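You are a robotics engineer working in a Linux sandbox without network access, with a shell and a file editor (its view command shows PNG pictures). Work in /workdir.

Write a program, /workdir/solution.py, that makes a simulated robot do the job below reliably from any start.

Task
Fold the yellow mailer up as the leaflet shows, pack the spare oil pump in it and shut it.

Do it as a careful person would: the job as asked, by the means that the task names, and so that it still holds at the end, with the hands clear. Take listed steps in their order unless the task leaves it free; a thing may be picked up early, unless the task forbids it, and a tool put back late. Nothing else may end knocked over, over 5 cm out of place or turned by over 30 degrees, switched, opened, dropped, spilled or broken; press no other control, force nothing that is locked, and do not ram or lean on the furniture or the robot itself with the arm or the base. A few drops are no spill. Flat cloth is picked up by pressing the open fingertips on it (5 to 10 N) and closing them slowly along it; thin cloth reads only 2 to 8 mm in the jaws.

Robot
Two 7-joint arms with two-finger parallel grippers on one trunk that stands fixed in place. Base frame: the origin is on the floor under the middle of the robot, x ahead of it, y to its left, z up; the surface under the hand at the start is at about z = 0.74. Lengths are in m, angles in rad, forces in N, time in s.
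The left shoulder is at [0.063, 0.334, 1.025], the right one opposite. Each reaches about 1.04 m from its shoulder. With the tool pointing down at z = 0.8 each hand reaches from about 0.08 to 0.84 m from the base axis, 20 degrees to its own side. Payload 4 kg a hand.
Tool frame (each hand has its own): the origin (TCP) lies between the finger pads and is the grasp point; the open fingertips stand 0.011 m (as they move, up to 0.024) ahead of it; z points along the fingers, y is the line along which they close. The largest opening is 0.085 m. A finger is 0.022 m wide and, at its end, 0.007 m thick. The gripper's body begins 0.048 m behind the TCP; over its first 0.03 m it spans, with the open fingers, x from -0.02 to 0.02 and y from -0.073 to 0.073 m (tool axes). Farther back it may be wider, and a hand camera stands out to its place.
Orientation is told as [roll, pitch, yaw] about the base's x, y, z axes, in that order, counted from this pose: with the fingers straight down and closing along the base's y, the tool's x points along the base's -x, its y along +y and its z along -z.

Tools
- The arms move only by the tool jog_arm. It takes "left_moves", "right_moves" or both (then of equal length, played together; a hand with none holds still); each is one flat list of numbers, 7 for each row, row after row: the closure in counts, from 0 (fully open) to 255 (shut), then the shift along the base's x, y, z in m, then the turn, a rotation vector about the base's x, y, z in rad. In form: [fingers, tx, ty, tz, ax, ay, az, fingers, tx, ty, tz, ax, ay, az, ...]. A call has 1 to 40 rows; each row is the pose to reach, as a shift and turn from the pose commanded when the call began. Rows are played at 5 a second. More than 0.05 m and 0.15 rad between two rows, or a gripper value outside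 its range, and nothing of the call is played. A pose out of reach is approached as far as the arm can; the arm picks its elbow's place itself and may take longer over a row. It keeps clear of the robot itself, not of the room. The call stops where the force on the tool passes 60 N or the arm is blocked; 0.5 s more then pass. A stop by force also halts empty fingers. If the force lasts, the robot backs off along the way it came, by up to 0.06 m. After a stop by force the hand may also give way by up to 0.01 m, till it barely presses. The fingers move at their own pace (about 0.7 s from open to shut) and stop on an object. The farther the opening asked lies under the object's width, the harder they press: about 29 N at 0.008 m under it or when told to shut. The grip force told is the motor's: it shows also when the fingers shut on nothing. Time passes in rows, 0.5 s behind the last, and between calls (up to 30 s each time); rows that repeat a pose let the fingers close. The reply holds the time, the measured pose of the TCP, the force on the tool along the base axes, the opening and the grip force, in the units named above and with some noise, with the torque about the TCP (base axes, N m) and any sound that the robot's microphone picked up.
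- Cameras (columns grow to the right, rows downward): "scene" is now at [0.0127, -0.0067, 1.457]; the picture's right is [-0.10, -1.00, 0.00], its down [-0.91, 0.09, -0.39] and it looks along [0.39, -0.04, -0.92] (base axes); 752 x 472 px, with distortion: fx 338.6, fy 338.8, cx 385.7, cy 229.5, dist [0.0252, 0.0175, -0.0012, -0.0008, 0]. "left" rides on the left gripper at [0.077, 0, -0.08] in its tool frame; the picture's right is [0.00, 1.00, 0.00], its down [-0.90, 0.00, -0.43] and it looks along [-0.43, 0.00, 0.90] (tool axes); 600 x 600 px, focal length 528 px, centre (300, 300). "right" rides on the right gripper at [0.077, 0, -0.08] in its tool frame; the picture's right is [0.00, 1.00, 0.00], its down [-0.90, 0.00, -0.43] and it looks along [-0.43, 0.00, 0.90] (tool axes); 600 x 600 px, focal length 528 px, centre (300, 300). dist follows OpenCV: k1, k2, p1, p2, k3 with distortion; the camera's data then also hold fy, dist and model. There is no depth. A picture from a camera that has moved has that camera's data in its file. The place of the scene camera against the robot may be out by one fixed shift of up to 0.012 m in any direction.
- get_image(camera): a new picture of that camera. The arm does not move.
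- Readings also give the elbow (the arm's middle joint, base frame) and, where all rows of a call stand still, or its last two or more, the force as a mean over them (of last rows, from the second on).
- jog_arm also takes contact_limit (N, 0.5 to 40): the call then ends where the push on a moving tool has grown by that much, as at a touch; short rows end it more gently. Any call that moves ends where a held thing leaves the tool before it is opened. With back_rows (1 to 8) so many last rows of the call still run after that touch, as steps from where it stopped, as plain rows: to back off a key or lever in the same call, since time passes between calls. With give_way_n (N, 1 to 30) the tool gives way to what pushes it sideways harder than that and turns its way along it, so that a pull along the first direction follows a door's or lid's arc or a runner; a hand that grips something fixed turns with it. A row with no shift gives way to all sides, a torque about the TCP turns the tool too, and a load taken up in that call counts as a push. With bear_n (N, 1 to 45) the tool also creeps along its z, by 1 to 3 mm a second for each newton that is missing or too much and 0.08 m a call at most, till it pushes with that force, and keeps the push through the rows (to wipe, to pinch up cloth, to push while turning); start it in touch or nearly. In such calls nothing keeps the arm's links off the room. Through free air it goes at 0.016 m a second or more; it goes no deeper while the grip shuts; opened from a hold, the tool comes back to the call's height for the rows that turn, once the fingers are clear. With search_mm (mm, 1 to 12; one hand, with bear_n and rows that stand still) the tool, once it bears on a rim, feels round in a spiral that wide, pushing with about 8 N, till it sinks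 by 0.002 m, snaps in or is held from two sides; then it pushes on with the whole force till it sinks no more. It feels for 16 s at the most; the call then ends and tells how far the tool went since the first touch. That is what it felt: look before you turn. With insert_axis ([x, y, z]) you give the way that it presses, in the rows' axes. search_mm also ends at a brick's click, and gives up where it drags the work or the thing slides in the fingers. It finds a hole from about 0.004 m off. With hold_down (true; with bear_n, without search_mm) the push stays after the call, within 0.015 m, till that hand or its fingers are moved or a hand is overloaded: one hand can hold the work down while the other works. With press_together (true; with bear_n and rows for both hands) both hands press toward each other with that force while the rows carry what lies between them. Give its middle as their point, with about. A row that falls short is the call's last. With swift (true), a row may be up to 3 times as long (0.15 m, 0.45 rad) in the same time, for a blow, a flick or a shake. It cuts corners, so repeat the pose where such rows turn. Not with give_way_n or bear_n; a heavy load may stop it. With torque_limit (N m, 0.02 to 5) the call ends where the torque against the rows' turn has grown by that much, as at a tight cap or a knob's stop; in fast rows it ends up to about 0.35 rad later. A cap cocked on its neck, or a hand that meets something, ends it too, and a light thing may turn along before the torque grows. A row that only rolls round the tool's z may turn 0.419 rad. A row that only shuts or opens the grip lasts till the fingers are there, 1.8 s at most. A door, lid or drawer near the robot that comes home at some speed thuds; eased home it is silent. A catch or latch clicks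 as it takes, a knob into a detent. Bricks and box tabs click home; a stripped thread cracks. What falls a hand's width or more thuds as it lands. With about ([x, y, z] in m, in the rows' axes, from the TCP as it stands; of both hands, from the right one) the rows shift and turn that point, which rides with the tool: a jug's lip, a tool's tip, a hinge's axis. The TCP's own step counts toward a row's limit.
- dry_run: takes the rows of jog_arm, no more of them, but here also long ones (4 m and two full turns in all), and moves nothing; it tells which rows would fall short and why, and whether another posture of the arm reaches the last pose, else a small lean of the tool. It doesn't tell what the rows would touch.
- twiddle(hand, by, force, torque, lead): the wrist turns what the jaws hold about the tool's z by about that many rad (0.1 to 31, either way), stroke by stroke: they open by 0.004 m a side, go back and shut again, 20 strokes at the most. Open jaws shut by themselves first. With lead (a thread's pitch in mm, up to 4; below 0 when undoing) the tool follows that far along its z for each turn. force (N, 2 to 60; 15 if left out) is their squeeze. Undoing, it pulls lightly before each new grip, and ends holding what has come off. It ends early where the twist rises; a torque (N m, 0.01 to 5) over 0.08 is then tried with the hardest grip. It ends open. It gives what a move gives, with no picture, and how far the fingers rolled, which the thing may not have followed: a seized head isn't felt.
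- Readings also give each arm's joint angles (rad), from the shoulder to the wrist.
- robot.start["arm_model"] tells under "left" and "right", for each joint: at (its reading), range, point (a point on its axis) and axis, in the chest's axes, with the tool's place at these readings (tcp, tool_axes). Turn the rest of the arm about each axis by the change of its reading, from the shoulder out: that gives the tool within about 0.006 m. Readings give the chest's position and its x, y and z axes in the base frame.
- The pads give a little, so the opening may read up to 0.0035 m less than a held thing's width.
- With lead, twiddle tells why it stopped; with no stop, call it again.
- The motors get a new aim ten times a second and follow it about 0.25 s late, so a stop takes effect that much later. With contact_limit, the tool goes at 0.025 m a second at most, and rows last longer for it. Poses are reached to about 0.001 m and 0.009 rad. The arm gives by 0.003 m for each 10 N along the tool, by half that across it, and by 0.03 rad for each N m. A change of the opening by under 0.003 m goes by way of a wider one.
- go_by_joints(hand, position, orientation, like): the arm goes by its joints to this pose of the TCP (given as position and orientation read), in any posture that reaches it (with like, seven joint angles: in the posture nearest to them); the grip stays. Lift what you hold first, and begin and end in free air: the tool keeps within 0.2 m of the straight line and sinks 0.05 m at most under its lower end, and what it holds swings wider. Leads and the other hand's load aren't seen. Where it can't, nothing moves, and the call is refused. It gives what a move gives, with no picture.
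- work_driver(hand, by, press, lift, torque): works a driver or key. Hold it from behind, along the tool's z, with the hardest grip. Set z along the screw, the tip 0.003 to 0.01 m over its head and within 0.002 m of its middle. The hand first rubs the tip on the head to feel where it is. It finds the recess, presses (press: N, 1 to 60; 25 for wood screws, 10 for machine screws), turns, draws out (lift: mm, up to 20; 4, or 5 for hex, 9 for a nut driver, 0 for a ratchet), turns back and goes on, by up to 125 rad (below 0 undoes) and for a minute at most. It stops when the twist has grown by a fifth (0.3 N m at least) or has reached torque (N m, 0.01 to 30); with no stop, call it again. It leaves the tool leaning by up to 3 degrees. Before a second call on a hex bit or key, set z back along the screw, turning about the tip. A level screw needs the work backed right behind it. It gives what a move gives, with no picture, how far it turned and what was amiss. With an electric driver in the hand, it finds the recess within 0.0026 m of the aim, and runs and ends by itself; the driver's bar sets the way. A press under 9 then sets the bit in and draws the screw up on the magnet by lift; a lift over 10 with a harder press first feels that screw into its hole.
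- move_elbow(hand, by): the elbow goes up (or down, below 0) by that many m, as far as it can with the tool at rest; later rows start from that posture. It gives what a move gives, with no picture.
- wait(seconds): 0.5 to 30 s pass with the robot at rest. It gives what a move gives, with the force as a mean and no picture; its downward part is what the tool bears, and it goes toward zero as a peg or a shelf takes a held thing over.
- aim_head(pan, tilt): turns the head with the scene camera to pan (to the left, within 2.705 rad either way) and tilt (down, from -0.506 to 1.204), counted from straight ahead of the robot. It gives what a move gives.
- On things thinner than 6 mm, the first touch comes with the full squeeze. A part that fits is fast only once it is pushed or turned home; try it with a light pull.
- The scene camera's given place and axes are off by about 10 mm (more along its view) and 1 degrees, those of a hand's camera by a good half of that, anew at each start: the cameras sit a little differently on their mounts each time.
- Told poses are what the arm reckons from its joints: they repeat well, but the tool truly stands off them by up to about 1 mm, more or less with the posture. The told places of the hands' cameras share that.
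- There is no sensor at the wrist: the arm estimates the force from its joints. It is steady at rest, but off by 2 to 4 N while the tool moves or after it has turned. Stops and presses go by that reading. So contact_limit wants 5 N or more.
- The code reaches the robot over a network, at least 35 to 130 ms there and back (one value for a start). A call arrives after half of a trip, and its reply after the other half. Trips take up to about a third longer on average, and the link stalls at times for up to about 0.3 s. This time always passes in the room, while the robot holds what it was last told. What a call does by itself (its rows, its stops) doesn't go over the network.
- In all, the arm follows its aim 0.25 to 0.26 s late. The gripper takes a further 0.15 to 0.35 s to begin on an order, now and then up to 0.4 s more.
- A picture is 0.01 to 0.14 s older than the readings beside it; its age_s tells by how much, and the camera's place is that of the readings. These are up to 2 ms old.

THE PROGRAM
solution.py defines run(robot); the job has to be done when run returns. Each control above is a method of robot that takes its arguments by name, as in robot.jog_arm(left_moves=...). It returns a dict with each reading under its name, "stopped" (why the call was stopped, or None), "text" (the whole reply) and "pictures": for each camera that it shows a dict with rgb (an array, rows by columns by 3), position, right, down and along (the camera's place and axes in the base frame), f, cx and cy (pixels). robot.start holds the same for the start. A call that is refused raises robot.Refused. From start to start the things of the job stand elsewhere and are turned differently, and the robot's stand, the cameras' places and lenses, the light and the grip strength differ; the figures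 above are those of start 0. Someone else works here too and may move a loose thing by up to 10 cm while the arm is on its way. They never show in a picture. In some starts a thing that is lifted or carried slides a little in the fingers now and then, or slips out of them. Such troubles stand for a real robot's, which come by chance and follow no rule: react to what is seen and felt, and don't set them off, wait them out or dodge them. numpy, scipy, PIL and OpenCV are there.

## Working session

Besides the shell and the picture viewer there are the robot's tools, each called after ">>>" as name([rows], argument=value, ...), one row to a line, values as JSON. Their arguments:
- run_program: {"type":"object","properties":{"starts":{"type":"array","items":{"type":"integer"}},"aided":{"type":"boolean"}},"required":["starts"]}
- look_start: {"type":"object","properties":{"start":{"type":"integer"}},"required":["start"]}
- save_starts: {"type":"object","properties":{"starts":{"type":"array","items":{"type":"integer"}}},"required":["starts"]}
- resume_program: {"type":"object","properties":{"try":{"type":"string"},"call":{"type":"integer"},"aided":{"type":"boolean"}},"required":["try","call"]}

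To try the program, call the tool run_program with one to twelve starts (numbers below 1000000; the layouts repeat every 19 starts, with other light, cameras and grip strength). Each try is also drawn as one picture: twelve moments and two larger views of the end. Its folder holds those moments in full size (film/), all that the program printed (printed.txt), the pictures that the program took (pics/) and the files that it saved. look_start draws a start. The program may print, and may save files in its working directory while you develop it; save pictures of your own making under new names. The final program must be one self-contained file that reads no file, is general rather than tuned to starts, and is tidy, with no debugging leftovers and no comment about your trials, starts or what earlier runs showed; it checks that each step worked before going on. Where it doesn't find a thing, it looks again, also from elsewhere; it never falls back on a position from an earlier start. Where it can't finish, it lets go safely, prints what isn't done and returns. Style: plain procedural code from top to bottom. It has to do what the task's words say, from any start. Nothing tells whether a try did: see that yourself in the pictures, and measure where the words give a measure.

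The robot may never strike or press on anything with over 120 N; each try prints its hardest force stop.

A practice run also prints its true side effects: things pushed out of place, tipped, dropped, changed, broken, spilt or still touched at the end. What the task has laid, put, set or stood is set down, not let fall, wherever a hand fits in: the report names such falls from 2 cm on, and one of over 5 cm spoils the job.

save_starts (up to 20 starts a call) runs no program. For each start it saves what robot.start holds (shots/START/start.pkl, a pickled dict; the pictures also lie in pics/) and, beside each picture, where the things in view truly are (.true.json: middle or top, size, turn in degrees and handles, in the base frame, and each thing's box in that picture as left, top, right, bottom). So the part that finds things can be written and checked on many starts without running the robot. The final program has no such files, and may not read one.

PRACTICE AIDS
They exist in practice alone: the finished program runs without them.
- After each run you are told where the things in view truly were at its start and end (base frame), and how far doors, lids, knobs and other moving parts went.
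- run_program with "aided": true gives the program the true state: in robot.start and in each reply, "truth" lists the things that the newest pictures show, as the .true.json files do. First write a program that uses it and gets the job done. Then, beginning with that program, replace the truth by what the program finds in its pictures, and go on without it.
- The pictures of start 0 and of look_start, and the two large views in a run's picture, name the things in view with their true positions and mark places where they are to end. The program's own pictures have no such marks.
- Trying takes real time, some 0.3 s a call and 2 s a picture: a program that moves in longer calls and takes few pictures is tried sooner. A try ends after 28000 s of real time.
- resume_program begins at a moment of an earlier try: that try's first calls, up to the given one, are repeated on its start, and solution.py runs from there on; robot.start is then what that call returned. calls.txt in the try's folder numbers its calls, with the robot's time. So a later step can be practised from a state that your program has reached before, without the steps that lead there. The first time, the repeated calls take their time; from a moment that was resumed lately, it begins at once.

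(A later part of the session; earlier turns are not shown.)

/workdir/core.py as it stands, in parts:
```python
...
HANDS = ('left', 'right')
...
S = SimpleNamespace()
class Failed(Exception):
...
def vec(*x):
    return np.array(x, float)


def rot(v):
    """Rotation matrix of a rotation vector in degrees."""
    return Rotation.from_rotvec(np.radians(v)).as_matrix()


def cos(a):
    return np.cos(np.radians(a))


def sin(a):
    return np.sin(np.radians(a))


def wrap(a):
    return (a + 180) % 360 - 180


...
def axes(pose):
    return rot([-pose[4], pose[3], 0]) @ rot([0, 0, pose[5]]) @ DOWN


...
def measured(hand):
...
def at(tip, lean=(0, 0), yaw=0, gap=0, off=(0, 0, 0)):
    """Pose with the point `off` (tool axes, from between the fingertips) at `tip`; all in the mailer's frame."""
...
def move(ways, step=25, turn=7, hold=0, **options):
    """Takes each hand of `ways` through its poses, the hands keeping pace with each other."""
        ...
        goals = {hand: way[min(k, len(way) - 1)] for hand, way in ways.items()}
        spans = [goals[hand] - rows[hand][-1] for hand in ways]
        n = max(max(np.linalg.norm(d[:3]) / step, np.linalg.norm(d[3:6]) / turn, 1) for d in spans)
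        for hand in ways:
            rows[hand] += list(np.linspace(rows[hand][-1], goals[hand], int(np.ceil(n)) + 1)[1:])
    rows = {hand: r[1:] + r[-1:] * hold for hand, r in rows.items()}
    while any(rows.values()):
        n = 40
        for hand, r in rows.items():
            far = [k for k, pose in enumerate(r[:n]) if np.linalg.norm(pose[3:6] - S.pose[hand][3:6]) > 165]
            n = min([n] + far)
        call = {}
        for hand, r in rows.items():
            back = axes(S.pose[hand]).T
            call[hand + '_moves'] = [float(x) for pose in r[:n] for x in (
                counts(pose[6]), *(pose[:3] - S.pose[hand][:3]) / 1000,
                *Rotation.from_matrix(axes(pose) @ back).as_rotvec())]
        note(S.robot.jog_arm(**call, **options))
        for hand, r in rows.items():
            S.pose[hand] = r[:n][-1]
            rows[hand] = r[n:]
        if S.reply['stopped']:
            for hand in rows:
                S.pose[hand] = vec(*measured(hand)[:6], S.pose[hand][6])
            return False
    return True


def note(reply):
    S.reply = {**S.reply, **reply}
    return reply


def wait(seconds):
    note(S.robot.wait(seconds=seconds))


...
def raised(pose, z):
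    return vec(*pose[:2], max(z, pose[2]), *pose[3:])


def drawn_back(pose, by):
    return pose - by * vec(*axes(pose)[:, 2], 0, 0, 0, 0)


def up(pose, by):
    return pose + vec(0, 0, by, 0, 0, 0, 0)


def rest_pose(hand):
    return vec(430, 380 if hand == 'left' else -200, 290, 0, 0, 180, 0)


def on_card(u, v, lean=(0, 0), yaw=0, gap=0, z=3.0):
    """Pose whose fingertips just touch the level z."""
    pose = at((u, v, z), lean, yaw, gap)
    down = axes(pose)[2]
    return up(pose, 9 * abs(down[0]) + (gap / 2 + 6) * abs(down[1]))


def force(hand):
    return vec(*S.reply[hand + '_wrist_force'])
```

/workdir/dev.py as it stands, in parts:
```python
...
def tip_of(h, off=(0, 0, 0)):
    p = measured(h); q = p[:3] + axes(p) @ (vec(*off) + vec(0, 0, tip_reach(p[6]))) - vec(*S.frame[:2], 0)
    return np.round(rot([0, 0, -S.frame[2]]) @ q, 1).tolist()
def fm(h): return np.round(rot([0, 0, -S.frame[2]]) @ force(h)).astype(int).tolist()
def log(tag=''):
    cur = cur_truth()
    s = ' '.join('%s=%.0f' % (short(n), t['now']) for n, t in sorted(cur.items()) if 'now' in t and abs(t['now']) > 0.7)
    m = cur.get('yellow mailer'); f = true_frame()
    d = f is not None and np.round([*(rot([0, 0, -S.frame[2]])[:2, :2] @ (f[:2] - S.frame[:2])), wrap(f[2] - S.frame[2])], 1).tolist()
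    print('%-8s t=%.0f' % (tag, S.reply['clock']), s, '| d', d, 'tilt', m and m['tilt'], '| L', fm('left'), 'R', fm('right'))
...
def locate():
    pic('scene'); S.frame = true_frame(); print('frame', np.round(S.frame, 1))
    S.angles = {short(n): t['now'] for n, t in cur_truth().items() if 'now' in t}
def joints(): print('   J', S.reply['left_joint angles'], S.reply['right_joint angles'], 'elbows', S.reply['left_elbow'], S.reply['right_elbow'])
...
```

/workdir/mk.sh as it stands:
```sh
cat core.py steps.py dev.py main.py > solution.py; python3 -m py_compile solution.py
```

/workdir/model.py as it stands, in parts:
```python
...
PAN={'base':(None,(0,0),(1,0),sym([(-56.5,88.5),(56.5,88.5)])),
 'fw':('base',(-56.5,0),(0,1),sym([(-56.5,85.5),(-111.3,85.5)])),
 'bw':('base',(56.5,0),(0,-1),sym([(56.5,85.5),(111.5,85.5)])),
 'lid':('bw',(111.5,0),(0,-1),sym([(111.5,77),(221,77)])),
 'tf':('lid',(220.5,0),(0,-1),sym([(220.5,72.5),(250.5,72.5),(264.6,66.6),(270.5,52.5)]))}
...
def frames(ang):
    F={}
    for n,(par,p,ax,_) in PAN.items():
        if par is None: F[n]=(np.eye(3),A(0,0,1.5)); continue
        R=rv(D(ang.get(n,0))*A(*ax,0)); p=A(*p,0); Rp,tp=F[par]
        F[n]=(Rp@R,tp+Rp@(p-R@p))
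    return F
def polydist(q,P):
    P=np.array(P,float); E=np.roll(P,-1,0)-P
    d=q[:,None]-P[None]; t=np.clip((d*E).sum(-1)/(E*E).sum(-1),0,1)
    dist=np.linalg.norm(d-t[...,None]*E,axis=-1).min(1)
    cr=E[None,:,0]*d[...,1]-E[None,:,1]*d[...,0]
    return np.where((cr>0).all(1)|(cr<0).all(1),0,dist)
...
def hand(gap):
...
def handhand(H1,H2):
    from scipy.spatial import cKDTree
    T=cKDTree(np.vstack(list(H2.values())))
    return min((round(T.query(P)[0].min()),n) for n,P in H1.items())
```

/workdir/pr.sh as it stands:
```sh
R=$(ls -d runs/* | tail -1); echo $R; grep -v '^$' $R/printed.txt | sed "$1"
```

>>> run_program(starts=[0], aided=true)

```text
start 0: the program ran to its end; ended at 34 s after 19 calls; force stops 0; side effects: none; picture: runs/015_start0/film.png
truly, at the start (base frame, m): yellow mailer middle [0.459, 0.181, 0.741], turned -92.0 degrees; spare oil pump middle [0.448, -0.183, 0.757], turned 137.0 degrees; yellow mailer inside top [0.463, 0.181, 0.743], turned -92.0 degrees; yellow mailer left inner wall middle [0.466, 0.358, 0.741], turned to 0.0 degrees (shut 90.0, open 0.0); yellow mailer left wall top middle [0.465, 0.328, 0.741], turned to 0.0 degrees (shut 90.0, open 0.0); yellow mailer left outer wall middle [0.464, 0.297, 0.741], turned to -0.0 degrees (shut 90.0, open 0.0); yellow mailer right inner wall middle [0.451, 0.004, 0.741], turned to 0.0 degrees (shut 90.0, open 0.0); yellow mailer left back ear middle [0.546, 0.287, 0.741], turned to 0.0 degrees (shut 90.0, open 0.0); yellow mailer right wall top middle [0.452, 0.035, 0.741], turned to 0.0 degrees (shut 90.0, open 0.0); yellow mailer left front ear middle [0.381, 0.295, 0.741], turned to -0.0 degrees (shut 90.0, open 0.0); yellow mailer left lid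 wing middle [0.63, 0.271, 0.741], turned to 0.0 degrees (shut 90.0, open 0.0); yellow mailer right back ear middle [0.537, 0.068, 0.741], turned to 0.0 degrees (shut 90.0, open 0.0); yellow mailer right outer wall middle [0.454, 0.065, 0.741], turned to -0.0 degrees (shut 90.0, open 0.0); yellow mailer back wall middle [0.543, 0.178, 0.741], turned to -0.0 degrees (shut 90.0, open 0.0); yellow mailer right lid wing middle [0.622, 0.077, 0.741], turned to 0.0 degrees (shut 90.0, open 0.0); yellow mailer front wall middle [0.375, 0.185, 0.741], turned to 0.0 degrees (shut 90.0, open 0.0)
truly, at the end (base frame, m): yellow mailer middle [0.418, 0.151, 0.741], turned -90.0 degrees; spare oil pump middle [0.448, -0.183, 0.757], turned 137.0 degrees; yellow mailer inside top [0.422, 0.151, 0.743], turned -90.0 degrees; yellow mailer front wall middle [0.334, 0.15, 0.742], turned to 0.1 degrees (shut 90.0, open 0.0); yellow mailer back wall middle [0.502, 0.151, 0.742], turned to 0.0 degrees (shut 90.0, open 0.0); yellow mailer right outer wall middle [0.419, 0.035, 0.742], turned to 0.1 degrees (shut 90.0, open 0.0); yellow mailer left outer wall middle [0.417, 0.267, 0.742], turned to 0.2 degrees (shut 90.0, open 0.0); yellow mailer right front ear middle [0.336, 0.041, 0.742], turned to 0.3 degrees (shut 90.0, open 0.0); yellow mailer right back ear middle [0.502, 0.042, 0.742], turned to 0.3 degrees (shut 90.0, open 0.0); yellow mailer left front ear middle [0.335, 0.26, 0.742], turned to 0.2 degrees (shut 90.0, open 0.0); yellow mailer left back ear middle [0.5, 0.261, 0.742], turned to 0.3 degrees (shut 90.0, open 0.0); yellow mailer right wall top middle [0.419, 0.004, 0.742], turned to -0.0 degrees (shut 90.0, open 0.0); yellow mailer left wall top middle [0.417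, 0.298, 0.742], turned to -0.0 degrees (shut 90.0, open 0.0); yellow mailer lid middle [0.585, 0.152, 0.742], turned to -0.0 degrees (shut 90.0, open 0.0); yellow mailer right inner wall middle [0.419, -0.026, 0.742], turned to -0.0 degrees (shut 90.0, open 0.0); yellow mailer left inner wall middle [0.417, 0.328, 0.742], turned to -0.0 degrees (shut 90.0, open 0.0)
truly, parts that move: yellow mailer left inner wall turns from 90 (shut) to 0 (open) degrees: 0 at the start, 0 to 0 on the way, -0 at the end; yellow mailer left wall top turns from 90 (shut) to 0 (open) degrees: 0 at the start, 0 to 0 on the way, -0 at the end; yellow mailer left outer wall turns from 90 (shut) to 0 (open) degrees: -0 at the start, -0 to 0.2 on the way, 0.2 at the end; yellow mailer right inner wall turns from 90 (shut) to 0 (open) degrees: 0 at the start, 0 to 0 on the way, -0 at the end; yellow mailer left back ear turns from 90 (shut) to 0 (open) degrees: 0 at the start, 0 to 0.3 on the way, 0.3 at the end; yellow mailer right wall top turns from 90 (shut) to 0 (open) degrees: 0 at the start, 0 to 0 on the way, -0 at the end; yellow mailer left front ear turns from 90 (shut) to 0 (open) degrees: -0 at the start, -0 to 0.2 on the way, 0.2 at the end; yellow mailer left lid wing turns from 90 (shut) to 0 (open) degrees: 0 at the start, 0 to 0 on the way, 0 at the end
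```

```bash
cd /workdir && sh pr.sh ''
```

```text
runs/015_start0
   J [0.227, 0.18, 0.44, 1.728, -0.08, 1.251, 0.229] [0.218, 0.229, -0.143, 1.653, 0.031, 1.264, -0.365] elbows [0.137, 0.3182, 1.438] [0.154, -0.3149, 1.4351]
frame [458.7 181.3  -2.3]
press    t=13  | d [0.0, 0.0, 0.0] tilt 0 | L [-1, 3, 8] R [-3, 2, -2]
[-0.2, -0.1, 3.0]
turn     t=15  | d [-1.8, -0.4, 0.4] tilt 0 | L [0, 4, 10] R [-3, 2, -3]
shift    t=17  | d [-12.1, -9.2, 1.1] tilt 0 | L [1, 5, 9] R [-3, 2, -2]
up       t=18  | d [-12.5, -9.5, 1.1] tilt 0 | L [-1, 2, 1] R [-3, 2, -2]
press    t=21  | d [0.0, 0.0, 0.0] tilt 0 | L [-2, 3, 13] R [-3, 2, -2]
[-0.2, -0.0, 2.7]
turn     t=23  | d [-0.2, -0.2, 0.2] tilt 0 | L [1, 4, 12] R [-4, 2, -4]
shift    t=24  | d [-12.3, -10.3, 0.9] tilt 0 | L [1, 5, 10] R [-5, 1, -3]
   STOPPED stopped in row 2 (left hand): the held thing left the tool; the commanded pose is now the measured one
up       t=25  | d [-12.9, -10.6, 1.0] tilt 0 | L [-1, 2, 4] R [-4, 2, -2]
press    t=29  | d [0.0, 0.0, 0.0] tilt 0 | L [-3, 6, 22] R [-3, 1, -2]
[-0.6, 0.2, 2.6]
turn     t=31  | d [-0.3, -0.0, 0.0] tilt 0 | L [-1, 5, 18] R [-2, 1, -1]
shift    t=33  | d [-12.3, -10.4, 0.5] tilt 0 | L [3, 6, 14] R [-3, 3, -3]
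   STOPPED stopped in row 2 (left hand): the held thing left the tool; the commanded pose is now the measured one
up       t=34  | d [-14.3, -11.0, 0.5] tilt 0 | L [1, 3, 3] R [-3, 3, -3]
```

```bash
cd /workdir && cat > chk.py <<'E'
from core import *
import model as M, functools, itertools
S.frame=vec(0,0,0); S.mirror=1
@functools.lru_cache(None)
def hp(g): return M.hand(g)
def H(pose):
    R=axes(pose); return {n:P@R.T+pose[:3] for n,P in hp(round(pose[6])).items()}
def items(pose,ang,lim=15,skip=()):
    out=[];F=M.frames(ang)
    for hn,P in H(pose).items():
        tipp=hn.startswith(('pad','back'))
        if not tipp and P[:,2].min()<lim+3: out.append((P[:,2].min()-3,hn,'table'))
        c=P.mean(0); r=np.linalg.norm(P-c,axis=1).max()
        for n,(R,t) in F.items():
            if tipp and (n in skip or n=='base' or abs(R[2,2]-1)<1e-3): continue
            if abs((c-t)@R[:,2])>r+lim: continue
            q=(P-t)@R; m=np.abs(q[:,2])<lim+2
            if not m.any(): continue
            d=np.hypot(M.polydist(q[m,:2],M.PAN[n][3]),q[m,2]).min()-1.5
            if d<lim: out.append((d,hn,n))
    return sorted(out)
def chk(pose,ang,lim=15,skip=(),n=4): return ' '.join('%s/%s:%.0f'%(a,b,d) for d,a,b in items(pose,ang,lim,skip)[:n])
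def mind(pose,ang,lim=25,skip=()):
    o=items(pose,ang,lim,skip); return o[0][0] if o else lim
def hh(p,q): return M.handhand(H(p),H(q))
def pt(n,ang,u,v,w=0):
    R,t=M.frames(ang)[n]; return R@vec(u,v,w)+t
E
cat > t1.py <<'E'
from chk import *
res=[]
for u,v,a,b,y in itertools.product((0,15),(55,70),(-15,-30,-45),(20,35,50),(45,90,135,180)):
    if np.hypot(a,b)>58: continue
    p=on_card(u,v,(a,b),y)
    d=min(mind(p,dict(bw=110,lid=22,tf=40)),mind(p,dict(bw=115,lid=10,tf=40)))
    res.append((round(d),u,v,a,b,y))
for r in sorted(res)[::-1][:25]: print(r)
E
time python3 t1.py
```

```text
(11, 0, 70, -15, 50, 135)
(7, 0, 70, -30, 35, 180)
(4, 0, 70, -45, 20, 45)
(4, 0, 55, -45, 20, 45)
(3, 0, 70, -45, 35, 180)
(3, 0, 55, -30, 35, 180)
(2, 0, 70, -30, 20, 180)
(2, 0, 70, -45, 35, 90)
(2, 0, 55, -45, 35, 90)
(1, 0, 70, -45, 35, 135)
(1, 0, 70, -45, 20, 180)
(0, 15, 70, -45, 35, 180)
(0, 0, 70, -15, 35, 135)
(0, 0, 55, -15, 50, 135)
(-1, 15, 70, -15, 50, 180)
(-1, 15, 70, -15, 50, 135)
(-1, 15, 70, -15, 50, 90)
(-1, 15, 70, -15, 50, 45)
(-1, 15, 70, -15, 35, 180)
(-1, 15, 70, -15, 35, 135)
(-1, 15, 70, -15, 35, 90)
(-1, 15, 70, -15, 35, 45)
(-1, 15, 70, -15, 20, 180)
(-1, 15, 70, -15, 20, 135)
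(-1, 15, 70, -15, 20, 90)
real	0m6.472s
user	0m6.419s
sys	0m0.173s
```

```bash
cd /workdir && cat > t1.py <<'E'
from chk import *
res=[]
for u,v,a,b,y in itertools.product((-10,0,10),(0,-40),(-30,-35,-40,-45,-50),(0,-15),(45,90,135,180)):
    p=on_card(u,v,(a,b),y)
    d=min(mind(p,dict(bw=92,lid=22,tf=10)),mind(p,dict(bw=100,lid=8,tf=10)))
    res.append((round(d),u,v,a,b,y))
for r in sorted(res)[::-1][:25]: print(r)
print('flap holder')
for v,a,b,y in itertools.product((-165,-178),(-10,-25),(-10,-20),(135,180)):
    p=on_card(-25,v,(a,b),y)
    print(v,a,b,y,[round(mind(p,dict(bw=t,lid=8,tf=15))) for t in (60,90,105,120,135,150)])
print('pusher')
for th in (50,55,60):
  for l in (52,56,60):
    a=dict(bw=th,lid=5,tf=15)
    p=at(pt('bw',a,56.5+45,-40,-1.5),(l,0),180,0,(-11,0,0)); print(th,l,chk(p,a,skip=('bw',)))
E
time python3 t1.py
```

```text
(25, -10, 0, -30, 0, 90)
(25, -10, 0, -30, 0, 45)
(25, -10, 0, -30, -15, 45)
(25, -10, -40, -30, 0, 90)
(25, -10, -40, -30, 0, 45)
(25, -10, -40, -30, -15, 45)
(24, 0, 0, -35, 0, 45)
(24, 0, 0, -35, -15, 45)
(24, 0, -40, -35, 0, 45)
(24, 0, -40, -35, -15, 45)
(24, -10, 0, -30, -15, 90)
(24, -10, 0, -35, 0, 45)
(24, -10, 0, -35, -15, 45)
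(24, -10, -40, -30, -15, 90)
(24, -10, -40, -35, 0, 45)
(24, -10, -40, -35, -15, 45)
(23, 0, 0, -35, 0, 90)
(23, 0, -40, -35, 0, 90)
(23, -10, 0, -35, 0, 90)
(23, -10, 0, -45, 0, 180)
(23, -10, -40, -35, 0, 90)
(23, -10, -40, -45, 0, 180)
(22, 0, 0, -30, -15, 45)
(22, 0, -40, -30, -15, 45)
(21, 10, 0, -40, -15, 45)
flap holder
-165 -10 -10 135 [25, 25, 20, 1, 11, 21]
-165 -10 -10 180 [25, 25, 25, 7, -1, 16]
-165 -10 -20 135 [25, 25, 25, 19, 24, 25]
-165 -10 -20 180 [25, 25, 25, 13, 14, 25]
-165 -25 -10 135 [25, 25, 25, 10, 8, 18]
-165 -25 -10 180 [25, 25, 25, 25, -1, 8]
-165 -25 -20 135 [25, 25, 25, 22, 22, 25]
-165 -25 -20 180 [25, 25, 25, 25, 15, 21]
-178 -10 -10 135 [25, 25, 25, 14, 24, 25]
-178 -10 -10 180 [25, 25, 25, 12, 8, 25]
-178 -10 -20 135 [25, 25, 25, 25, 25, 25]
-178 -10 -20 180 [25, 25, 25, 25, 25, 25]
-178 -25 -10 135 [25, 25, 25, 20, 20, 25]
-178 -25 -10 180 [25, 25, 25, 25, 9, 19]
-178 -25 -20 135 [25, 25, 25, 25, 25, 25]
-178 -25 -20 180 [25, 25, 25, 25, 25, 25]
pusher
50 52 conn/tf:-1 conn/lid:-0 pad+/lid:2 pad-/lid:2
50 56 conn/lid:-1 conn/tf:0 pad+/lid:3 pad-/lid:3
50 60 cam/table:-5 pad+/lid:3 pad-/lid:3 conn/lid:4
55 52 conn/lid:-1 conn/tf:1 pad+/lid:3 pad-/lid:3
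55 56 pad+/lid:4 pad-/lid:4 conn/lid:6 back+/lid:7
55 60 cam/table:-3 pad+/lid:4 pad-/lid:4 back+/lid:8
60 52 pad+/lid:4 pad-/lid:4 back+/lid:7 back-/lid:7
60 56 pad+/lid:4 pad-/lid:4 back+/lid:8 back-/lid:8
60 60 cam/table:-0 pad+/lid:5 pad-/lid:5 back+/lid:8
real	0m6.724s
user	0m6.411s
sys	0m0.336s
```

```bash
cd /workdir && python3 - <<'E'
s=open('core.py').read()
s=s.replace('''        for hand, r in rows.items():
            S.pose[hand] = r[:n][-1]
            rows[hand] = r[n:]
        if S.reply['stopped']:
            for hand in rows:
                S.pose[hand] = vec(*measured(hand)[:6], S.pose[hand][6])
            return False
    return True
''','''        if S.reply['stopped']:
            for hand in rows:
                S.pose[hand] = vec(*measured(hand)[:6], S.pose[hand][6])
            return False
        for hand, r in rows.items():
            S.pose[hand] = r[:n][-1]
            rows[hand] = r[n:]
    return True


def go(ways, step=25, turn=7, **options):
    """A move that has to go through."""
    if not move(ways, step, turn, **options):
        raise Failed('a move was stopped: ' + S.reply['stopped'])
''')
open('core.py','w').write(s)
E
cat > steps.py <<'E'


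def other(hand):
    return HANDS[1 - HANDS.index(hand)]


def travel(goals, height=280):
    """Up, across and down to the poses of `goals`."""
    go({hand: [raised(S.pose[hand], height), raised(pose, height), pose] for hand, pose in goals.items()}, 40, 8)


def park(*hands):
    travel({hand: rest_pose(hand) for hand in hands or HANDS})


def press(touches, newtons=28):
    """Presses fingertips down at poses where they just touch."""
    go({hand: up(pose, 6) for hand, pose in touches.items()}, hold=2)
    free = {hand: force(hand)[2] for hand in touches}
    depth = {hand: newtons / 3.2 for hand in touches}
    for _ in range(3):
        go({hand: up(touches[hand], -depth[hand]) for hand in touches}, 5, hold=2)
        missing = {hand: newtons - force(hand)[2] + free[hand] for hand in touches}
        if max(map(abs, missing.values())) < 3:
            return
        depth = {hand: depth[hand] + np.clip(missing[hand] / 2.4, -4, 5) for hand in touches}


def let_go(*hands, by=25):
    goals = {hand: up(measured(hand), by) for hand in hands}
    for hand in hands:
        goals[hand][3:] = S.pose[hand][3:]
    move(goals, 8) or go(goals, 8)


def slide_to(x, y, heading):
    """Slides and turns the blank under one fingertip of each hand."""
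    for _ in range(5):
        locate()
        left = wrap(heading - S.frame[2])
        if abs(left) < 4 and np.hypot(x - S.frame[0], y - S.frame[1]) < 12:
            return
        stroke = left / np.ceil(abs(left) / 85 + 1e-6)
        pivot = vec(20, 0, 0)
        start = vec(*S.frame[:2], 0) + rot([0, 0, S.frame[2]]) @ pivot
        goal = vec(x, y, 0) + rot([0, 0, heading]) @ pivot
        ways = {hand: [] for hand in HANDS}
        home = S.frame
        for f in np.linspace(0, 1, 16):
            centre = start + min(1, 3 * f) * (goal - start)
            S.frame = vec(*centre[:2], stroke * (f - 0.5))
            for hand, side in zip(HANDS, (1, -1)):
                ways[hand].append(on_card(0, 95 * side, (0, 10 * side), 180))
        S.frame = home
        travel({hand: up(way[0], 30) for hand, way in ways.items()}, 120)
        press({hand: way[0] for hand, way in ways.items()}, 12)
        go({hand: way + S.pose[hand] - way[0] for hand, way in ways.items()}, 8, 4, hold=1)
        let_go(*HANDS)
        log('slid')
    raise Failed('the blank did not slide to its place')


def flap_pose(hinge, outward, d, z, lean, yaw, gap):
    """Pose whose outer pad ends d beyond a crease and z over the table, leaning outward."""
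    e = vec(cos(outward), sin(outward))
    side = np.sign(e @ vec(-sin(yaw), cos(yaw)))
    return at((*(vec(*hinge) + d * e), z), lean * e, yaw, gap, (0, side * gap / 2, 0))


def flick_up(hand, hinge, outward, length, yaw):
    """Raises a flat flap by pushing on its edge while the other hand holds the blank down."""
    def pad(d, z):
        return flap_pose(hinge, outward, d, z, 6, yaw, 52)
    holder = other(hand)
    go({hand: pad(length + 6, 10)})
    go({hand: pad(length + 6, -0.5)}, 5)
    held = S.pose[holder]
    brace = held + 5 * vec(cos(S.frame[2] + S.mirror * outward), sin(S.frame[2] + S.mirror * outward), 0, 0, 0, 0, 0)
    way = [pad(length - push, 0) for push in (0, 5, 9, 11)]
    way += [pad((length - 11) * cos(a), (length - 3) * sin(a)) for a in (4, 9, 15, 22, 29, 36, 43, 50)]
    go({holder: brace, hand: way}, 30)
    log('flick')
    go({holder: held, hand: [pad(length - 11, 0.7 * length), pad(length + 12, 0.65 * length)]}, 5)
    log('rest')


def raise_back_wall():
    travel({'right': up(on_card(160, 0, (-35, 0), 90), 30), 'left': flap_pose((220.5, 0), 0, 56, 40, 6, 90, 52)}, 120)
    joints()
    press({'right': on_card(160, 0, (-35, 0), 90)})
    log('held')
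    flick_up('left', (220.5, 0), 0, 50, 90)
    way = [flap_pose((220.5, 0), 0, 62, 30, 25, 90, 52), flap_pose((220.5, 0), 0, 55, 3.5, 25, 90, 52)]
    go({'left': way}, 10)
    way = []
    for a, depth, gap in zip(np.linspace(15, 65, 11), np.linspace(11, 22, 11), np.linspace(52, 14, 11)):
        d, z = 50 * cos(a) + 1.5 * sin(a), 1.5 + 50 * sin(a) - 1.5 * cos(a)
        way.append(flap_pose((220.5, 0), 0, d - depth * sin(25), z - depth * cos(25), 25, 90, gap))
    go({'left': way}, 3)
    log('tuck')

    def grip(chord, radius):
        along = 65 + 0.5 * chord
        tip = vec(56.5, 0, 1.5) + radius * vec(cos(chord), 0, sin(chord)) + 28 * vec(cos(along), 0, sin(along))
        return at(tip, (90 - along, 0), 90)
    go({'left': grip(0, 164)}, 2, hold=4)
    log('grip'); print(S.reply['left_finger_gap'])
    let_go('right')
    go({'right': up(on_card(5, 0, (-35, 0), 90), 25)})
    press({'right': on_card(5, 0, (-35, 0), 90)})
    log('held'); joints()
    for a0, a1 in ((0, 30), (30, 60), (60, 90), (90, 110)):
        go({'left': [grip(a, 164 + min(8, a / 2)) for a in np.arange(a0 + 5, a1 + 1, 5)]})
        log('pull%d' % a1); print(tip_of('left'))
    joints()
    wait(10)
    log('wait')
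    go({'left': [grip(a, 164) for a in np.arange(110, 64, -5)]})
    log('back')
    loose = vec(*S.pose['left'][:6], 50)
    go({'left': loose}, hold=3)
    go({'left': drawn_back(loose, 50)})
    log('free')
E
cat > main.py <<'E'
def main():
    note(S.robot.aim_head(pan=0.15, tilt=1.05))
    go({h: rest_pose(h) for h in HANDS}, 40, 8)
    slide_to(490, 130, 60)
    raise_back_wall()
E
sh mk.sh
```

```text
(no output)
```

>>> run_program(starts=[0], aided=true)

```text
start 0: the program ran to its end; ended at 103 s after 52 calls; force stops 0; side effects: spares mailer is still touched; picture: runs/016_start0/film.png
truly, at the start (base frame, m): yellow mailer middle [0.459, 0.181, 0.741], turned -92.0 degrees; spare oil pump middle [0.448, -0.183, 0.757], turned 137.0 degrees; yellow mailer inside top [0.463, 0.181, 0.743], turned -92.0 degrees; yellow mailer left inner wall middle [0.466, 0.358, 0.741], turned to 0.0 degrees (shut 90.0, open 0.0); yellow mailer left wall top middle [0.465, 0.328, 0.741], turned to 0.0 degrees (shut 90.0, open 0.0); yellow mailer left outer wall middle [0.464, 0.297, 0.741], turned to -0.0 degrees (shut 90.0, open 0.0); yellow mailer right inner wall middle [0.451, 0.004, 0.741], turned to 0.0 degrees (shut 90.0, open 0.0); yellow mailer left back ear middle [0.546, 0.287, 0.741], turned to 0.0 degrees (shut 90.0, open 0.0); yellow mailer right wall top middle [0.452, 0.035, 0.741], turned to 0.0 degrees (shut 90.0, open 0.0); yellow mailer left front ear middle [0.381, 0.295, 0.741], turned to -0.0 degrees (shut 90.0, open 0.0); yellow mailer left lid wing middle [0.63, 0.271, 0.741], turned to 0.0 degrees (shut 90.0, open 0.0); yellow mailer right back ear middle [0.537, 0.068, 0.741], turned to 0.0 degrees (shut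 90.0, open 0.0); yellow mailer right outer wall middle [0.454, 0.065, 0.741], turned to -0.0 degrees (shut 90.0, open 0.0); yellow mailer back wall middle [0.543, 0.178, 0.741], turned to -0.0 degrees (shut 90.0, open 0.0); yellow mailer right lid wing middle [0.622, 0.077, 0.741], turned to 0.0 degrees (shut 90.0, open 0.0); yellow mailer front wall middle [0.375, 0.185, 0.741], turned to 0.0 degrees (shut 90.0, open 0.0)
truly, at the end (base frame, m): yellow mailer middle [0.492, 0.135, 0.741], turned -33.0 degrees; spare oil pump middle [0.448, -0.183, 0.757], turned 137.0 degrees; yellow mailer inside top [0.494, 0.139, 0.743], turned -33.0 degrees; yellow mailer front wall middle [0.446, 0.065, 0.742], turned to 1.4 degrees (shut 90.0, open 0.0); yellow mailer back wall middle [0.531, 0.196, 0.764], turned to 55.8 degrees (shut 90.0, open 0.0); yellow mailer tuck flap middle [0.573, 0.26, 0.903], turned to 28.7 degrees (shut 90.0, open 0.0); yellow mailer right outer wall middle [0.589, 0.072, 0.742], turned to 0.5 degrees (shut 90.0, open 0.0); yellow mailer left outer wall middle [0.394, 0.199, 0.742], turned to 0.6 degrees (shut 90.0, open 0.0); yellow mailer right back ear middle [0.622, 0.135, 0.763], turned to 0.3 degrees (shut 90.0, open 0.0); yellow mailer left front ear middle [0.355, 0.126, 0.742], turned to 0.1 degrees (shut 90.0, open 0.0); yellow mailer left back ear middle [0.439, 0.255, 0.763], turned to 0.3 degrees (shut 90.0, open 0.0); yellow mailer lid middle [0.556, 0.234, 0.833], turned to 1.1 degrees (shut 90.0, open 0.0); yellow mailer right wall top middle [0.615, 0.055, 0.742], turned to 0.1 degrees (shut 90.0, open 0.0); yellow mailer left wall top middle [0.369, 0.215, 0.742], turned to 0.0 degrees (shut 90.0, open 0.0); yellow mailer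 right lid wing middle [0.637, 0.181, 0.834], turned to 0.2 degrees (shut 90.0, open 0.0); yellow mailer left lid wing middle [0.475, 0.287, 0.834], turned to 0.2 degrees (shut 90.0, open 0.0)
truly, parts that move: yellow mailer left inner wall turns from 90 (shut) to 0 (open) degrees: 0 at the start, 0 to 0 on the way, 0 at the end; yellow mailer left wall top turns from 90 (shut) to 0 (open) degrees: 0 at the start, 0 to 0 on the way, 0 at the end; yellow mailer left outer wall turns from 90 (shut) to 0 (open) degrees: -0 at the start, -0 to 0.6 on the way, 0.6 at the end; yellow mailer right inner wall turns from 90 (shut) to 0 (open) degrees: 0 at the start, 0 to 0 on the way, 0 at the end; yellow mailer left back ear turns from 90 (shut) to 0 (open) degrees: 0 at the start, 0 to 0.3 on the way, 0.3 at the end; yellow mailer right wall top turns from 90 (shut) to 0 (open) degrees: 0 at the start, 0 to 0.1 on the way, 0.1 at the end; yellow mailer left front ear turns from 90 (shut) to 0 (open) degrees: -0 at the start, -0 to 0.1 on the way, 0.1 at the end; yellow mailer left lid wing turns from 90 (shut) to 0 (open) degrees: 0 at the start, 0 to 0.2 on the way, 0.2 at the end
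```

```bash
cd /workdir && sh pr.sh ''
```

```text
runs/016_start0
frame [458.7 181.3  -2.3]
slid     t=24  | d [26.7, -41.4, 46.6] tilt 0 | L [0, 4, 3] R [-3, 1, -4]
frame [483.7 138.8  44.2]
slid     t=36  | d [-4.3, -4.4, 9.0] tilt 0 | L [2, 3, 4] R [-2, 5, -2]
frame [483.7 132.7  53.2]
slid     t=48  | d [1.2, -4.3, 3.7] tilt 0 | L [4, 2, 3] R [0, 5, -4]
frame [487.8 131.   57. ]
   J [0.084, 0.899, 0.302, 1.299, -0.361, 1.068, 0.883] [0.733, 1.016, -0.161, 1.248, 0.052, 0.283, -1.398] elbows [0.39, 0.308, 1.2849] [0.329, -0.0949, 1.247]
held     t=56  | d [3.7, -0.2, 0.0] tilt 0 | L [2, 2, 5] R [-5, 3, 15]
flick    t=61 tf=56 | d [5.7, -1.1, 0.1] tilt 0 | L [11, 3, 7] R [-11, 5, 16]
rest     t=64 tf=25 | d [5.7, -1.1, 0.1] tilt 0 | L [3, 0, 3] R [0, 5, 13]
tuck     t=69 tf=68 | d [5.7, -1.1, 0.1] tilt 0 | L [10, 3, 4] R [-1, 5, 13]
grip     t=71 tf=66 | d [5.0, -0.9, 0.3] tilt 0 | L [10, 1, 3] R [-3, 5, 13]
0.0029
held     t=80 tf=64 | d [-0.7, -0.5, 0.1] tilt 0 | L [5, 2, 4] R [-8, 5, 21]
   J [-0.108, 1.072, 0.18, 1.03, -0.466, 1.401, 0.958] [0.614, 0.867, -0.201, 1.866, 0.077, -0.183, -1.353] elbows [0.427, 0.375, 1.2252] [0.325, -0.1499, 1.298]
pull30   t=82 bw=24 lid=10 tf=44 | d [4.2, -0.9, 0.1] tilt 0 | L [1, 1, -2] R [-2, 5, 16]
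[207.3, 0.2, 112.8]
pull60   t=84 bw=56 fw=1 lid=8 tf=30 | d [5.3, -0.5, 0.1] tilt 1 | L [-2, 3, -5] R [1, 5, 16]
[137.7, 0.7, 176.4]
pull90   t=85 bw=84 fw=4 lid=6 tf=16 | d [6.1, -0.6, 0.1] tilt 4 | L [3, 3, -8] R [0, 4, 20]
[48.3, 0.3, 199.6]
pull110  t=87 bw=102 fw=4 lid=5 tf=8 | d [6.1, -0.6, 0.1] tilt 4 | L [7, 2, -8] R [-1, 3, 20]
[-6.4, 0.3, 189.2]
   J [1.152, 0.567, 0.562, 1.618, 0.246, 1.086, -0.201] [0.613, 0.867, -0.206, 1.862, 0.079, -0.201, -1.351] elbows [0.159, 0.1229, 1.378] [0.3251, -0.1511, 1.2979]
wait     t=97 bw=103 fw=4 lid=4 tf=8 | d [6.1, -0.6, 0.1] tilt 4 | L [7, 2, -9] R [-1, 3, 21]
back     t=100 bw=65 fw=1 lid=2 tf=28 | d [5.9, -1.1, -0.1] tilt 0 | L [-3, 3, -4] R [2, 4, 15]
free     t=103 bw=56 fw=1 lid=1 tf=29 | d [5.9, -1.1, -0.1] tilt 0 | L [3, 3, 2] R [1, 4, 16]
```

```bash
cd /workdir && python3 - <<'E'
s=open('steps.py').read()
s=s.replace('''        missing = {hand''','''        for hand in touches: print('   press', hand, np.round(rot([0,0,-S.frame[2]])@(measured(hand)-S.pose[hand])[:3],1), np.round(rot([0,0,-S.frame[2]])@(measured(hand)-touches[hand])[:3],1), np.round((measured(hand)-S.pose[hand])[3:],1), fm(hand), free[hand])
        missing = {hand''')
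s+='''    let_go('right')


def set_back_wall():
    locate()

    def behind(angle, off=0):
        point = vec(56.5, -50, 1.5) + 43 * vec(cos(angle), 0, sin(angle)) + (1.5 + off) * vec(sin(angle), 0, -cos(angle))
        return at(point, (np.interp(angle, [55, 90, 150], [54, 22, 0]), 0), 180, 0, (-11, 0, 0))
    hold = on_card(-25, -170, (-20, -20), 135)
    travel({'right': up(hold, 30)}, 120)
    press({'right': hold})
    log('held'); locate()
    start = behind(55, 8)
    outside = start + 120 * vec(cos(S.frame[2]), sin(S.frame[2]), 0.1, 0, 0, 0, 0)
    travel({'left': outside}, 240); joints(); log('out')
    go({'left': start}, 15); joints(); log('in')
    for a0, a1 in ((50, 90), (90, 120), (120, 140), (140, 145), (145, 150), (150, 155)):
        go({'left': [behind(a) for a in np.arange(a0 + 5, a1 + 1, 5)]})
        log('push%d' % a1)
    wait(10); log('wait')
    go({'left': [behind(a) for a in np.arange(150, 69, -5)]}); log('rel')
    go({'left': S.pose['left'] + 60 * vec(cos(S.frame[2]), sin(S.frame[2]), 0.5, 0, 0, 0, 0)})
    let_go('right'); park(); log('free')
'''
open('steps.py','w').write(s)
E
cat > main.py <<'E'
def main():
    note(S.robot.aim_head(pan=0.15, tilt=1.05))
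    go({h: rest_pose(h) for h in HANDS}, 40, 8)
    slide_to(490, 130, 60)
    raise_back_wall()
    set_back_wall()
E
sh mk.sh; cat runs/016_start0/calls.txt | cut -c1-100 | head -30
```

```text
1 1.3 s aim_head
2 7.2 s jog_arm
3 8.7 s jog_arm
4 8.8 s get_image
5 11.8 s jog_arm
6 13.0 s jog_arm
7 14.4 s jog_arm
8 15.6 s jog_arm
9 22.6 s jog_arm
10 24.0 s jog_arm
11 24.1 s get_image
12 26.5 s jog_arm
13 27.7 s jog_arm
14 29.1 s jog_arm
15 30.3 s jog_arm
16 34.3 s jog_arm
17 35.7 s jog_arm
18 35.8 s get_image
19 37.6 s jog_arm
20 38.8 s jog_arm
21 40.2 s jog_arm
22 41.4 s jog_arm
23 42.6 s jog_arm
24 46.6 s jog_arm
25 48.2 s jog_arm
26 48.3 s get_image
27 51.0 s jog_arm
28 52.2 s jog_arm
29 53.8 s jog_arm
30 55.0 s jog_arm
```

>>> run_program(starts=[0], aided=true)

```text
start 0: the program ran to its end; ended at 149 s after 72 calls; force stops 0; side effects: none; picture: runs/017_start0/film.png
truly, at the start (base frame, m): yellow mailer middle [0.459, 0.181, 0.741], turned -92.0 degrees; spare oil pump middle [0.448, -0.183, 0.757], turned 137.0 degrees; yellow mailer inside top [0.463, 0.181, 0.743], turned -92.0 degrees; yellow mailer left inner wall middle [0.466, 0.358, 0.741], turned to 0.0 degrees (shut 90.0, open 0.0); yellow mailer left wall top middle [0.465, 0.328, 0.741], turned to 0.0 degrees (shut 90.0, open 0.0); yellow mailer left outer wall middle [0.464, 0.297, 0.741], turned to -0.0 degrees (shut 90.0, open 0.0); yellow mailer right inner wall middle [0.451, 0.004, 0.741], turned to 0.0 degrees (shut 90.0, open 0.0); yellow mailer left back ear middle [0.546, 0.287, 0.741], turned to 0.0 degrees (shut 90.0, open 0.0); yellow mailer right wall top middle [0.452, 0.035, 0.741], turned to 0.0 degrees (shut 90.0, open 0.0); yellow mailer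 left front ear middle [0.381, 0.295, 0.741], turned to -0.0 degrees (shut 90.0, open 0.0); yellow mailer left lid wing middle [0.63, 0.271, 0.741], turned to 0.0 degrees (shut 90.0, open 0.0); yellow mailer right back ear middle [0.537, 0.068, 0.741], turned to 0.0 degrees (shut 90.0, open 0.0); yellow mailer right outer wall middle [0.454, 0.065, 0.741], turned to -0.0 degrees (shut 90.0, open 0.0); yellow mailer back wall middle [0.543, 0.178, 0.741], turned to -0.0 degrees (shut 90.0, open 0.0); yellow mailer right lid wing middle [0.622, 0.077, 0.741], turned to 0.0 degrees (shut 90.0, open 0.0); yellow mailer front wall middle [0.375, 0.185, 0.741], turned to 0.0 degrees (shut 90.0, open 0.0)
truly, at the end (base frame, m): yellow mailer middle [0.492, 0.134, 0.742], turned -33.0 degrees; spare oil pump middle [0.448, -0.183, 0.757], turned 137.0 degrees; yellow mailer inside top [0.494, 0.138, 0.743], turned -33.0 degrees; yellow mailer right inner wall middle [0.641, 0.038, 0.741], turned to 0.4 degrees (shut 90.0, open 0.0); yellow mailer right lid wing middle [0.638, 0.182, 0.833], turned to 0.2 degrees (shut 90.0, open 0.0); yellow mailer right wall top middle [0.615, 0.054, 0.742], turned to -0.4 degrees (shut 90.0, open 0.0); yellow mailer right outer wall middle [0.589, 0.071, 0.742], turned to 0.0 degrees (shut 90.0, open 0.0); yellow mailer right front ear middle [0.539, 0.005, 0.742], turned to 0.1 degrees (shut 90.0, open 0.0); yellow mailer right back ear middle [0.623, 0.135, 0.763], turned to 0.1 degrees (shut 90.0, open 0.0); yellow mailer tuck flap middle [0.575, 0.263, 0.901], turned to 28.4 degrees (shut 90.0, open 0.0); yellow mailer lid middle [0.557, 0.234, 0.832], turned to 0.8 degrees (shut 90.0, open 0.0); yellow mailer front wall middle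 [0.446, 0.064, 0.742], turned to 1.3 degrees (shut 90.0, open 0.0); yellow mailer back wall middle [0.531, 0.195, 0.764], turned to 54.7 degrees (shut 90.0, open 0.0); mailer leaflet middle [0.871, 0.097, 0.873], turned -99.0 degrees; yellow mailer left lid wing middle [0.475, 0.288, 0.833], turned to 0.2 degrees (shut 90.0, open 0.0); yellow mailer left front ear middle [0.355, 0.124, 0.742], turned to 0.1 degrees (shut 90.0, open 0.0)
truly, parts that move: yellow mailer left inner wall turns from 90 (shut) to 0 (open) degrees: 0 at the start, 0 to 0 on the way, -0 at the end; yellow mailer left wall top turns from 90 (shut) to 0 (open) degrees: 0 at the start, 0 to 0 on the way, 0 at the end; yellow mailer left outer wall turns from 90 (shut) to 0 (open) degrees: -0 at the start, -0 to 0.7 on the way, 0.5 at the end; yellow mailer right inner wall turns from 90 (shut) to 0 (open) degrees: 0 at the start, 0 to 0.5 on the way, 0.4 at the end; yellow mailer left back ear turns from 90 (shut) to 0 (open) degrees: 0 at the start, 0 to 0.2 on the way, 0.2 at the end; yellow mailer right wall top turns from 90 (shut) to 0 (open) degrees: 0 at the start, -0.4 to 0.1 on the way, -0.4 at the end; yellow mailer left front ear turns from 90 (shut) to 0 (open) degrees: -0 at the start, -0 to 0.1 on the way, 0.1 at the end; yellow mailer left lid wing turns from 90 (shut) to 0 (open) degrees: 0 at the start, 0 to 0.2 on the way, 0.2 at the end
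```

```bash
cd /workdir && sh pr.sh ''
```

```text
runs/017_start0
frame [458.7 181.3  -2.3]
   press left [0.1 0.2 2.8] [ 0.1  0.2 -0.9] [-0.  -0.2 -0.   0. ] [0, 4, 10] 3.9
   press right [0.1 0.  3.1] [ 0.1  0.  -0.6] [ 0.  0. -0.  0.] [-6, 1, 4] -2.7
   press left [0.2 0.2 4.9] [ 0.2  0.2 -1.1] [-0.  -0.2 -0.   0. ] [-2, 4, 14] 3.9
   press right [0.1 0.  5.1] [ 0.1  0.  -0.7] [ 0.  0. -0.  0.] [-6, 0, 8] -2.7
slid     t=24  | d [27.9, -41.2, 47.0] tilt 0 | L [0, 4, 4] R [-4, 1, -2]
frame [484.8 139.   44.7]
   press left [0.1 0.7 2.8] [ 0.1  0.7 -0.9] [-0.  -0.  -0.2  0. ] [2, 3, 10] 4.0
   press right [-0.4  0.1  3.2] [-0.4  0.1 -0.5] [-0.2 -0.1  0.1  0. ] [-3, 4, 4] -2.4
   press left [0.1 0.7 5.3] [ 0.1  0.7 -1.1] [-0.   0.1 -0.2  0. ] [1, 4, 14] 4.0
   press right [-0.4  0.1  5.4] [-0.4  0.1 -0.7] [-0.2 -0.1  0.1  0. ] [-3, 5, 8] -2.4
slid     t=36  | d [-4.3, -4.6, 8.6] tilt 0 | L [3, 2, 4] R [-2, 3, -3]
frame [485.  132.7  53.3]
   press left [-0.1  0.2  2.6] [-0.1  0.2 -1.1] [-0.2 -0.2  0.1  0. ] [3, 2, 8] 3.1
   press right [ 0.2 -0.3  2.9] [ 0.2 -0.3 -0.8] [-0.1 -0.2  0.1  0. ] [-2, 6, 2] -2.2
   press left [-0.   0.2  5.2] [-0.   0.2 -1.3] [-0.2 -0.1  0.1  0. ] [2, 4, 13] 3.1
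   press right [ 0.2 -0.3  6. ] [ 0.2 -0.3 -1. ] [-0.2 -0.2  0.1  0. ] [-5, 6, 7] -2.2
slid     t=47  | d [1.0, -3.0, 3.6] tilt 0 | L [2, 3, 4] R [0, 5, -4]
frame [488.  131.7  56.9]
   J [0.073, 0.899, 0.288, 1.293, -0.353, 1.068, 0.878] [0.731, 1.021, -0.164, 1.243, 0.042, 0.286, -1.386] elbows [0.39, 0.311, 1.2851] [0.3301, -0.0949, 1.2461]
   press right [ 1.4 -0.1  7.2] [ 1.4 -0.1 -1.5] [-0.1 -0.4  0.2  0. ] [-2, 2, 4] -1.1
   press right [ 2.5 -0.3 11.8] [ 2.5 -0.3 -1.9] [-0.4 -0.6  0.2  0. ] [-3, 3, 10] -1.1
   press right [ 3.1 -0.4 16.8] [ 3.1 -0.4 -1.9] [-0.5 -0.8  0.2  0. ] [-5, 4, 15] -1.1
held     t=55  | d [3.0, -0.4, 0.0] tilt 0 | L [2, 3, 4] R [-5, 4, 15]
flick    t=60 tf=55 | d [5.0, -0.3, -0.0] tilt 0 | L [10, 2, 8] R [-11, 4, 16]
rest     t=62 tf=24 | d [5.0, -0.3, -0.0] tilt 0 | L [2, 2, 3] R [1, 3, 12]
tuck     t=68 tf=67 | d [5.0, -0.3, -0.0] tilt 0 | L [9, 1, 1] R [0, 3, 11]
grip     t=70 tf=66 | d [4.3, -0.8, 0.1] tilt 0 | L [9, 1, 4] R [-2, 4, 13]
0.0029
   press right [1.  0.3 6.8] [ 1.   0.3 -1.9] [-0.3 -0.5  0.2  0. ] [-2, 4, 7] -2.8
   press right [ 0.9  0.2 11.6] [ 0.9  0.2 -2.1] [-0.4 -0.6  0.2  0. ] [-5, 4, 16] -2.8
   press right [ 0.9  0.2 15.5] [ 0.9  0.2 -2.2] [-0.5 -0.8  0.3  0. ] [-9, 6, 23] -2.8
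held     t=79 tf=64 | d [-0.6, -0.6, 0.1] tilt 0 | L [5, 2, 5] R [-9, 6, 23]
   J [-0.113, 1.072, 0.166, 1.026, -0.454, 1.401, 0.949] [0.606, 0.871, -0.215, 1.864, 0.058, -0.187, -1.326] elbows [0.427, 0.3771, 1.2251] [0.327, -0.1518, 1.2971]
pull30   t=81 bw=24 lid=10 tf=44 | d [4.7, -1.5, 0.1] tilt 0 | L [0, 0, 0] R [-1, 4, 16]
[207.4, 0.3, 113.0]
pull60   t=82 bw=56 lid=8 tf=30 | d [5.7, -1.4, 0.3] tilt 0 | L [-1, 0, -7] R [1, 5, 16]
[138.5, 1.1, 174.5]
pull90   t=84 bw=84 fw=4 lid=5 tf=16 | d [6.0, -1.3, 0.2] tilt 4 | L [5, 2, -9] R [-1, 6, 22]
[48.3, 0.1, 199.5]
pull110  t=86 bw=102 fw=4 lid=4 tf=8 | d [5.7, -1.4, 0.3] tilt 4 | L [8, 1, -9] R [-2, 4, 22]
[-6.5, -0.6, 189.3]
   J [1.14, 0.562, 0.543, 1.62, 0.26, 1.084, -0.22] [0.604, 0.871, -0.218, 1.862, 0.059, -0.202, -1.326] elbows [0.1609, 0.126, 1.3789] [0.327, -0.1528, 1.297]
wait     t=96 bw=103 fw=4 lid=4 tf=8 | d [5.7, -1.4, 0.3] tilt 4 | L [8, 0, -9] R [-1, 4, 22]
back     t=99 bw=65 fw=1 lid=2 tf=28 | d [6.0, -1.6, 0.2] tilt 0 | L [-2, 3, -5] R [1, 5, 16]
free     t=102 bw=56 fw=1 lid=1 tf=28 | d [6.0, -1.6, 0.2] tilt 0 | L [2, 3, 3] R [1, 4, 16]
frame [491.2 134.   57. ]
   press right [0.5 0.1 6.6] [ 0.5  0.1 -2.1] [-0.2 -0.2 -0.1  0. ] [-2, 4, 8] -2.4
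   press right [ 0.4  0.1 11.2] [ 0.4  0.1 -2.5] [-0.2 -0.4 -0.1  0. ] [-4, 5, 15] -2.4
   press right [ 0.8 -0.3 15.6] [ 0.8 -0.3 -2.7] [-0.1 -0.6 -0.1  0. ] [-6, 6, 21] -2.4
held     t=112 bw=55 fw=1 lid=1 tf=28 | d [0.2, -0.0, 0.1] tilt 0 | L [2, 3, 3] R [-6, 6, 21]
frame [491.2 134.2  57. ]
   J [-0.288, 1.197, -0.534, 0.325, -0.168, 2.051, -0.803] [0.0, 1.223, -0.773, 1.107, 0.281, 0.892, -0.264] elbows [0.433, 0.447, 1.1811] [0.4539, -0.337, 1.1719]
out      t=118 bw=55 fw=1 lid=1 tf=28 | d [0.3, -0.4, 0.0] tilt 0 | L [2, 0, 4] R [-6, 7, 20]
   J [-0.309, 0.939, -0.569, 0.997, -0.229, 1.597, -0.824] [0.0, 1.223, -0.773, 1.107, 0.281, 0.892, -0.264] elbows [0.3801, 0.4388, 1.2761] [0.4539, -0.337, 1.1719]
in       t=121 bw=55 fw=1 lid=1 tf=28 | d [0.3, -0.4, 0.0] tilt 0 | L [3, 2, 3] R [-7, 7, 21]
push90   t=124 bw=55 fw=1 lid=1 tf=28 | d [0.3, -0.4, 0.0] tilt 0 | L [3, 2, 4] R [-8, 6, 21]
push120  t=126 bw=55 fw=1 lid=1 tf=28 | d [0.3, -0.4, 0.0] tilt 0 | L [3, 2, 3] R [-7, 7, 20]
push140  t=127 bw=55 fw=1 lid=1 tf=28 | d [0.3, -0.4, 0.0] tilt 0 | L [4, 3, 3] R [-7, 6, 21]
push145  t=128 bw=55 fw=1 lid=1 tf=28 | d [0.3, -0.4, 0.0] tilt 0 | L [3, 2, 3] R [-7, 6, 21]
push150  t=129 bw=55 fw=1 lid=1 tf=28 | d [0.3, -0.4, 0.0] tilt 0 | L [3, 3, 3] R [-7, 7, 21]
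push155  t=130 bw=55 fw=1 lid=1 tf=28 | d [0.3, -0.4, 0.0] tilt 0 | L [3, 4, 3] R [-8, 6, 21]
wait     t=140 bw=55 fw=1 lid=1 tf=28 | d [0.3, -0.4, 0.0] tilt 0 | L [3, 3, 3] R [-7, 7, 20]
rel      t=144 bw=55 fw=1 lid=1 tf=28 | d [0.3, -0.4, 0.0] tilt 0 | L [4, 2, 4] R [-7, 7, 22]
free     t=149 bw=55 fw=1 lid=1 tf=28 | d [0.3, -0.4, 0.0] tilt 0 | L [2, 2, 3] R [1, 3, -3]
```

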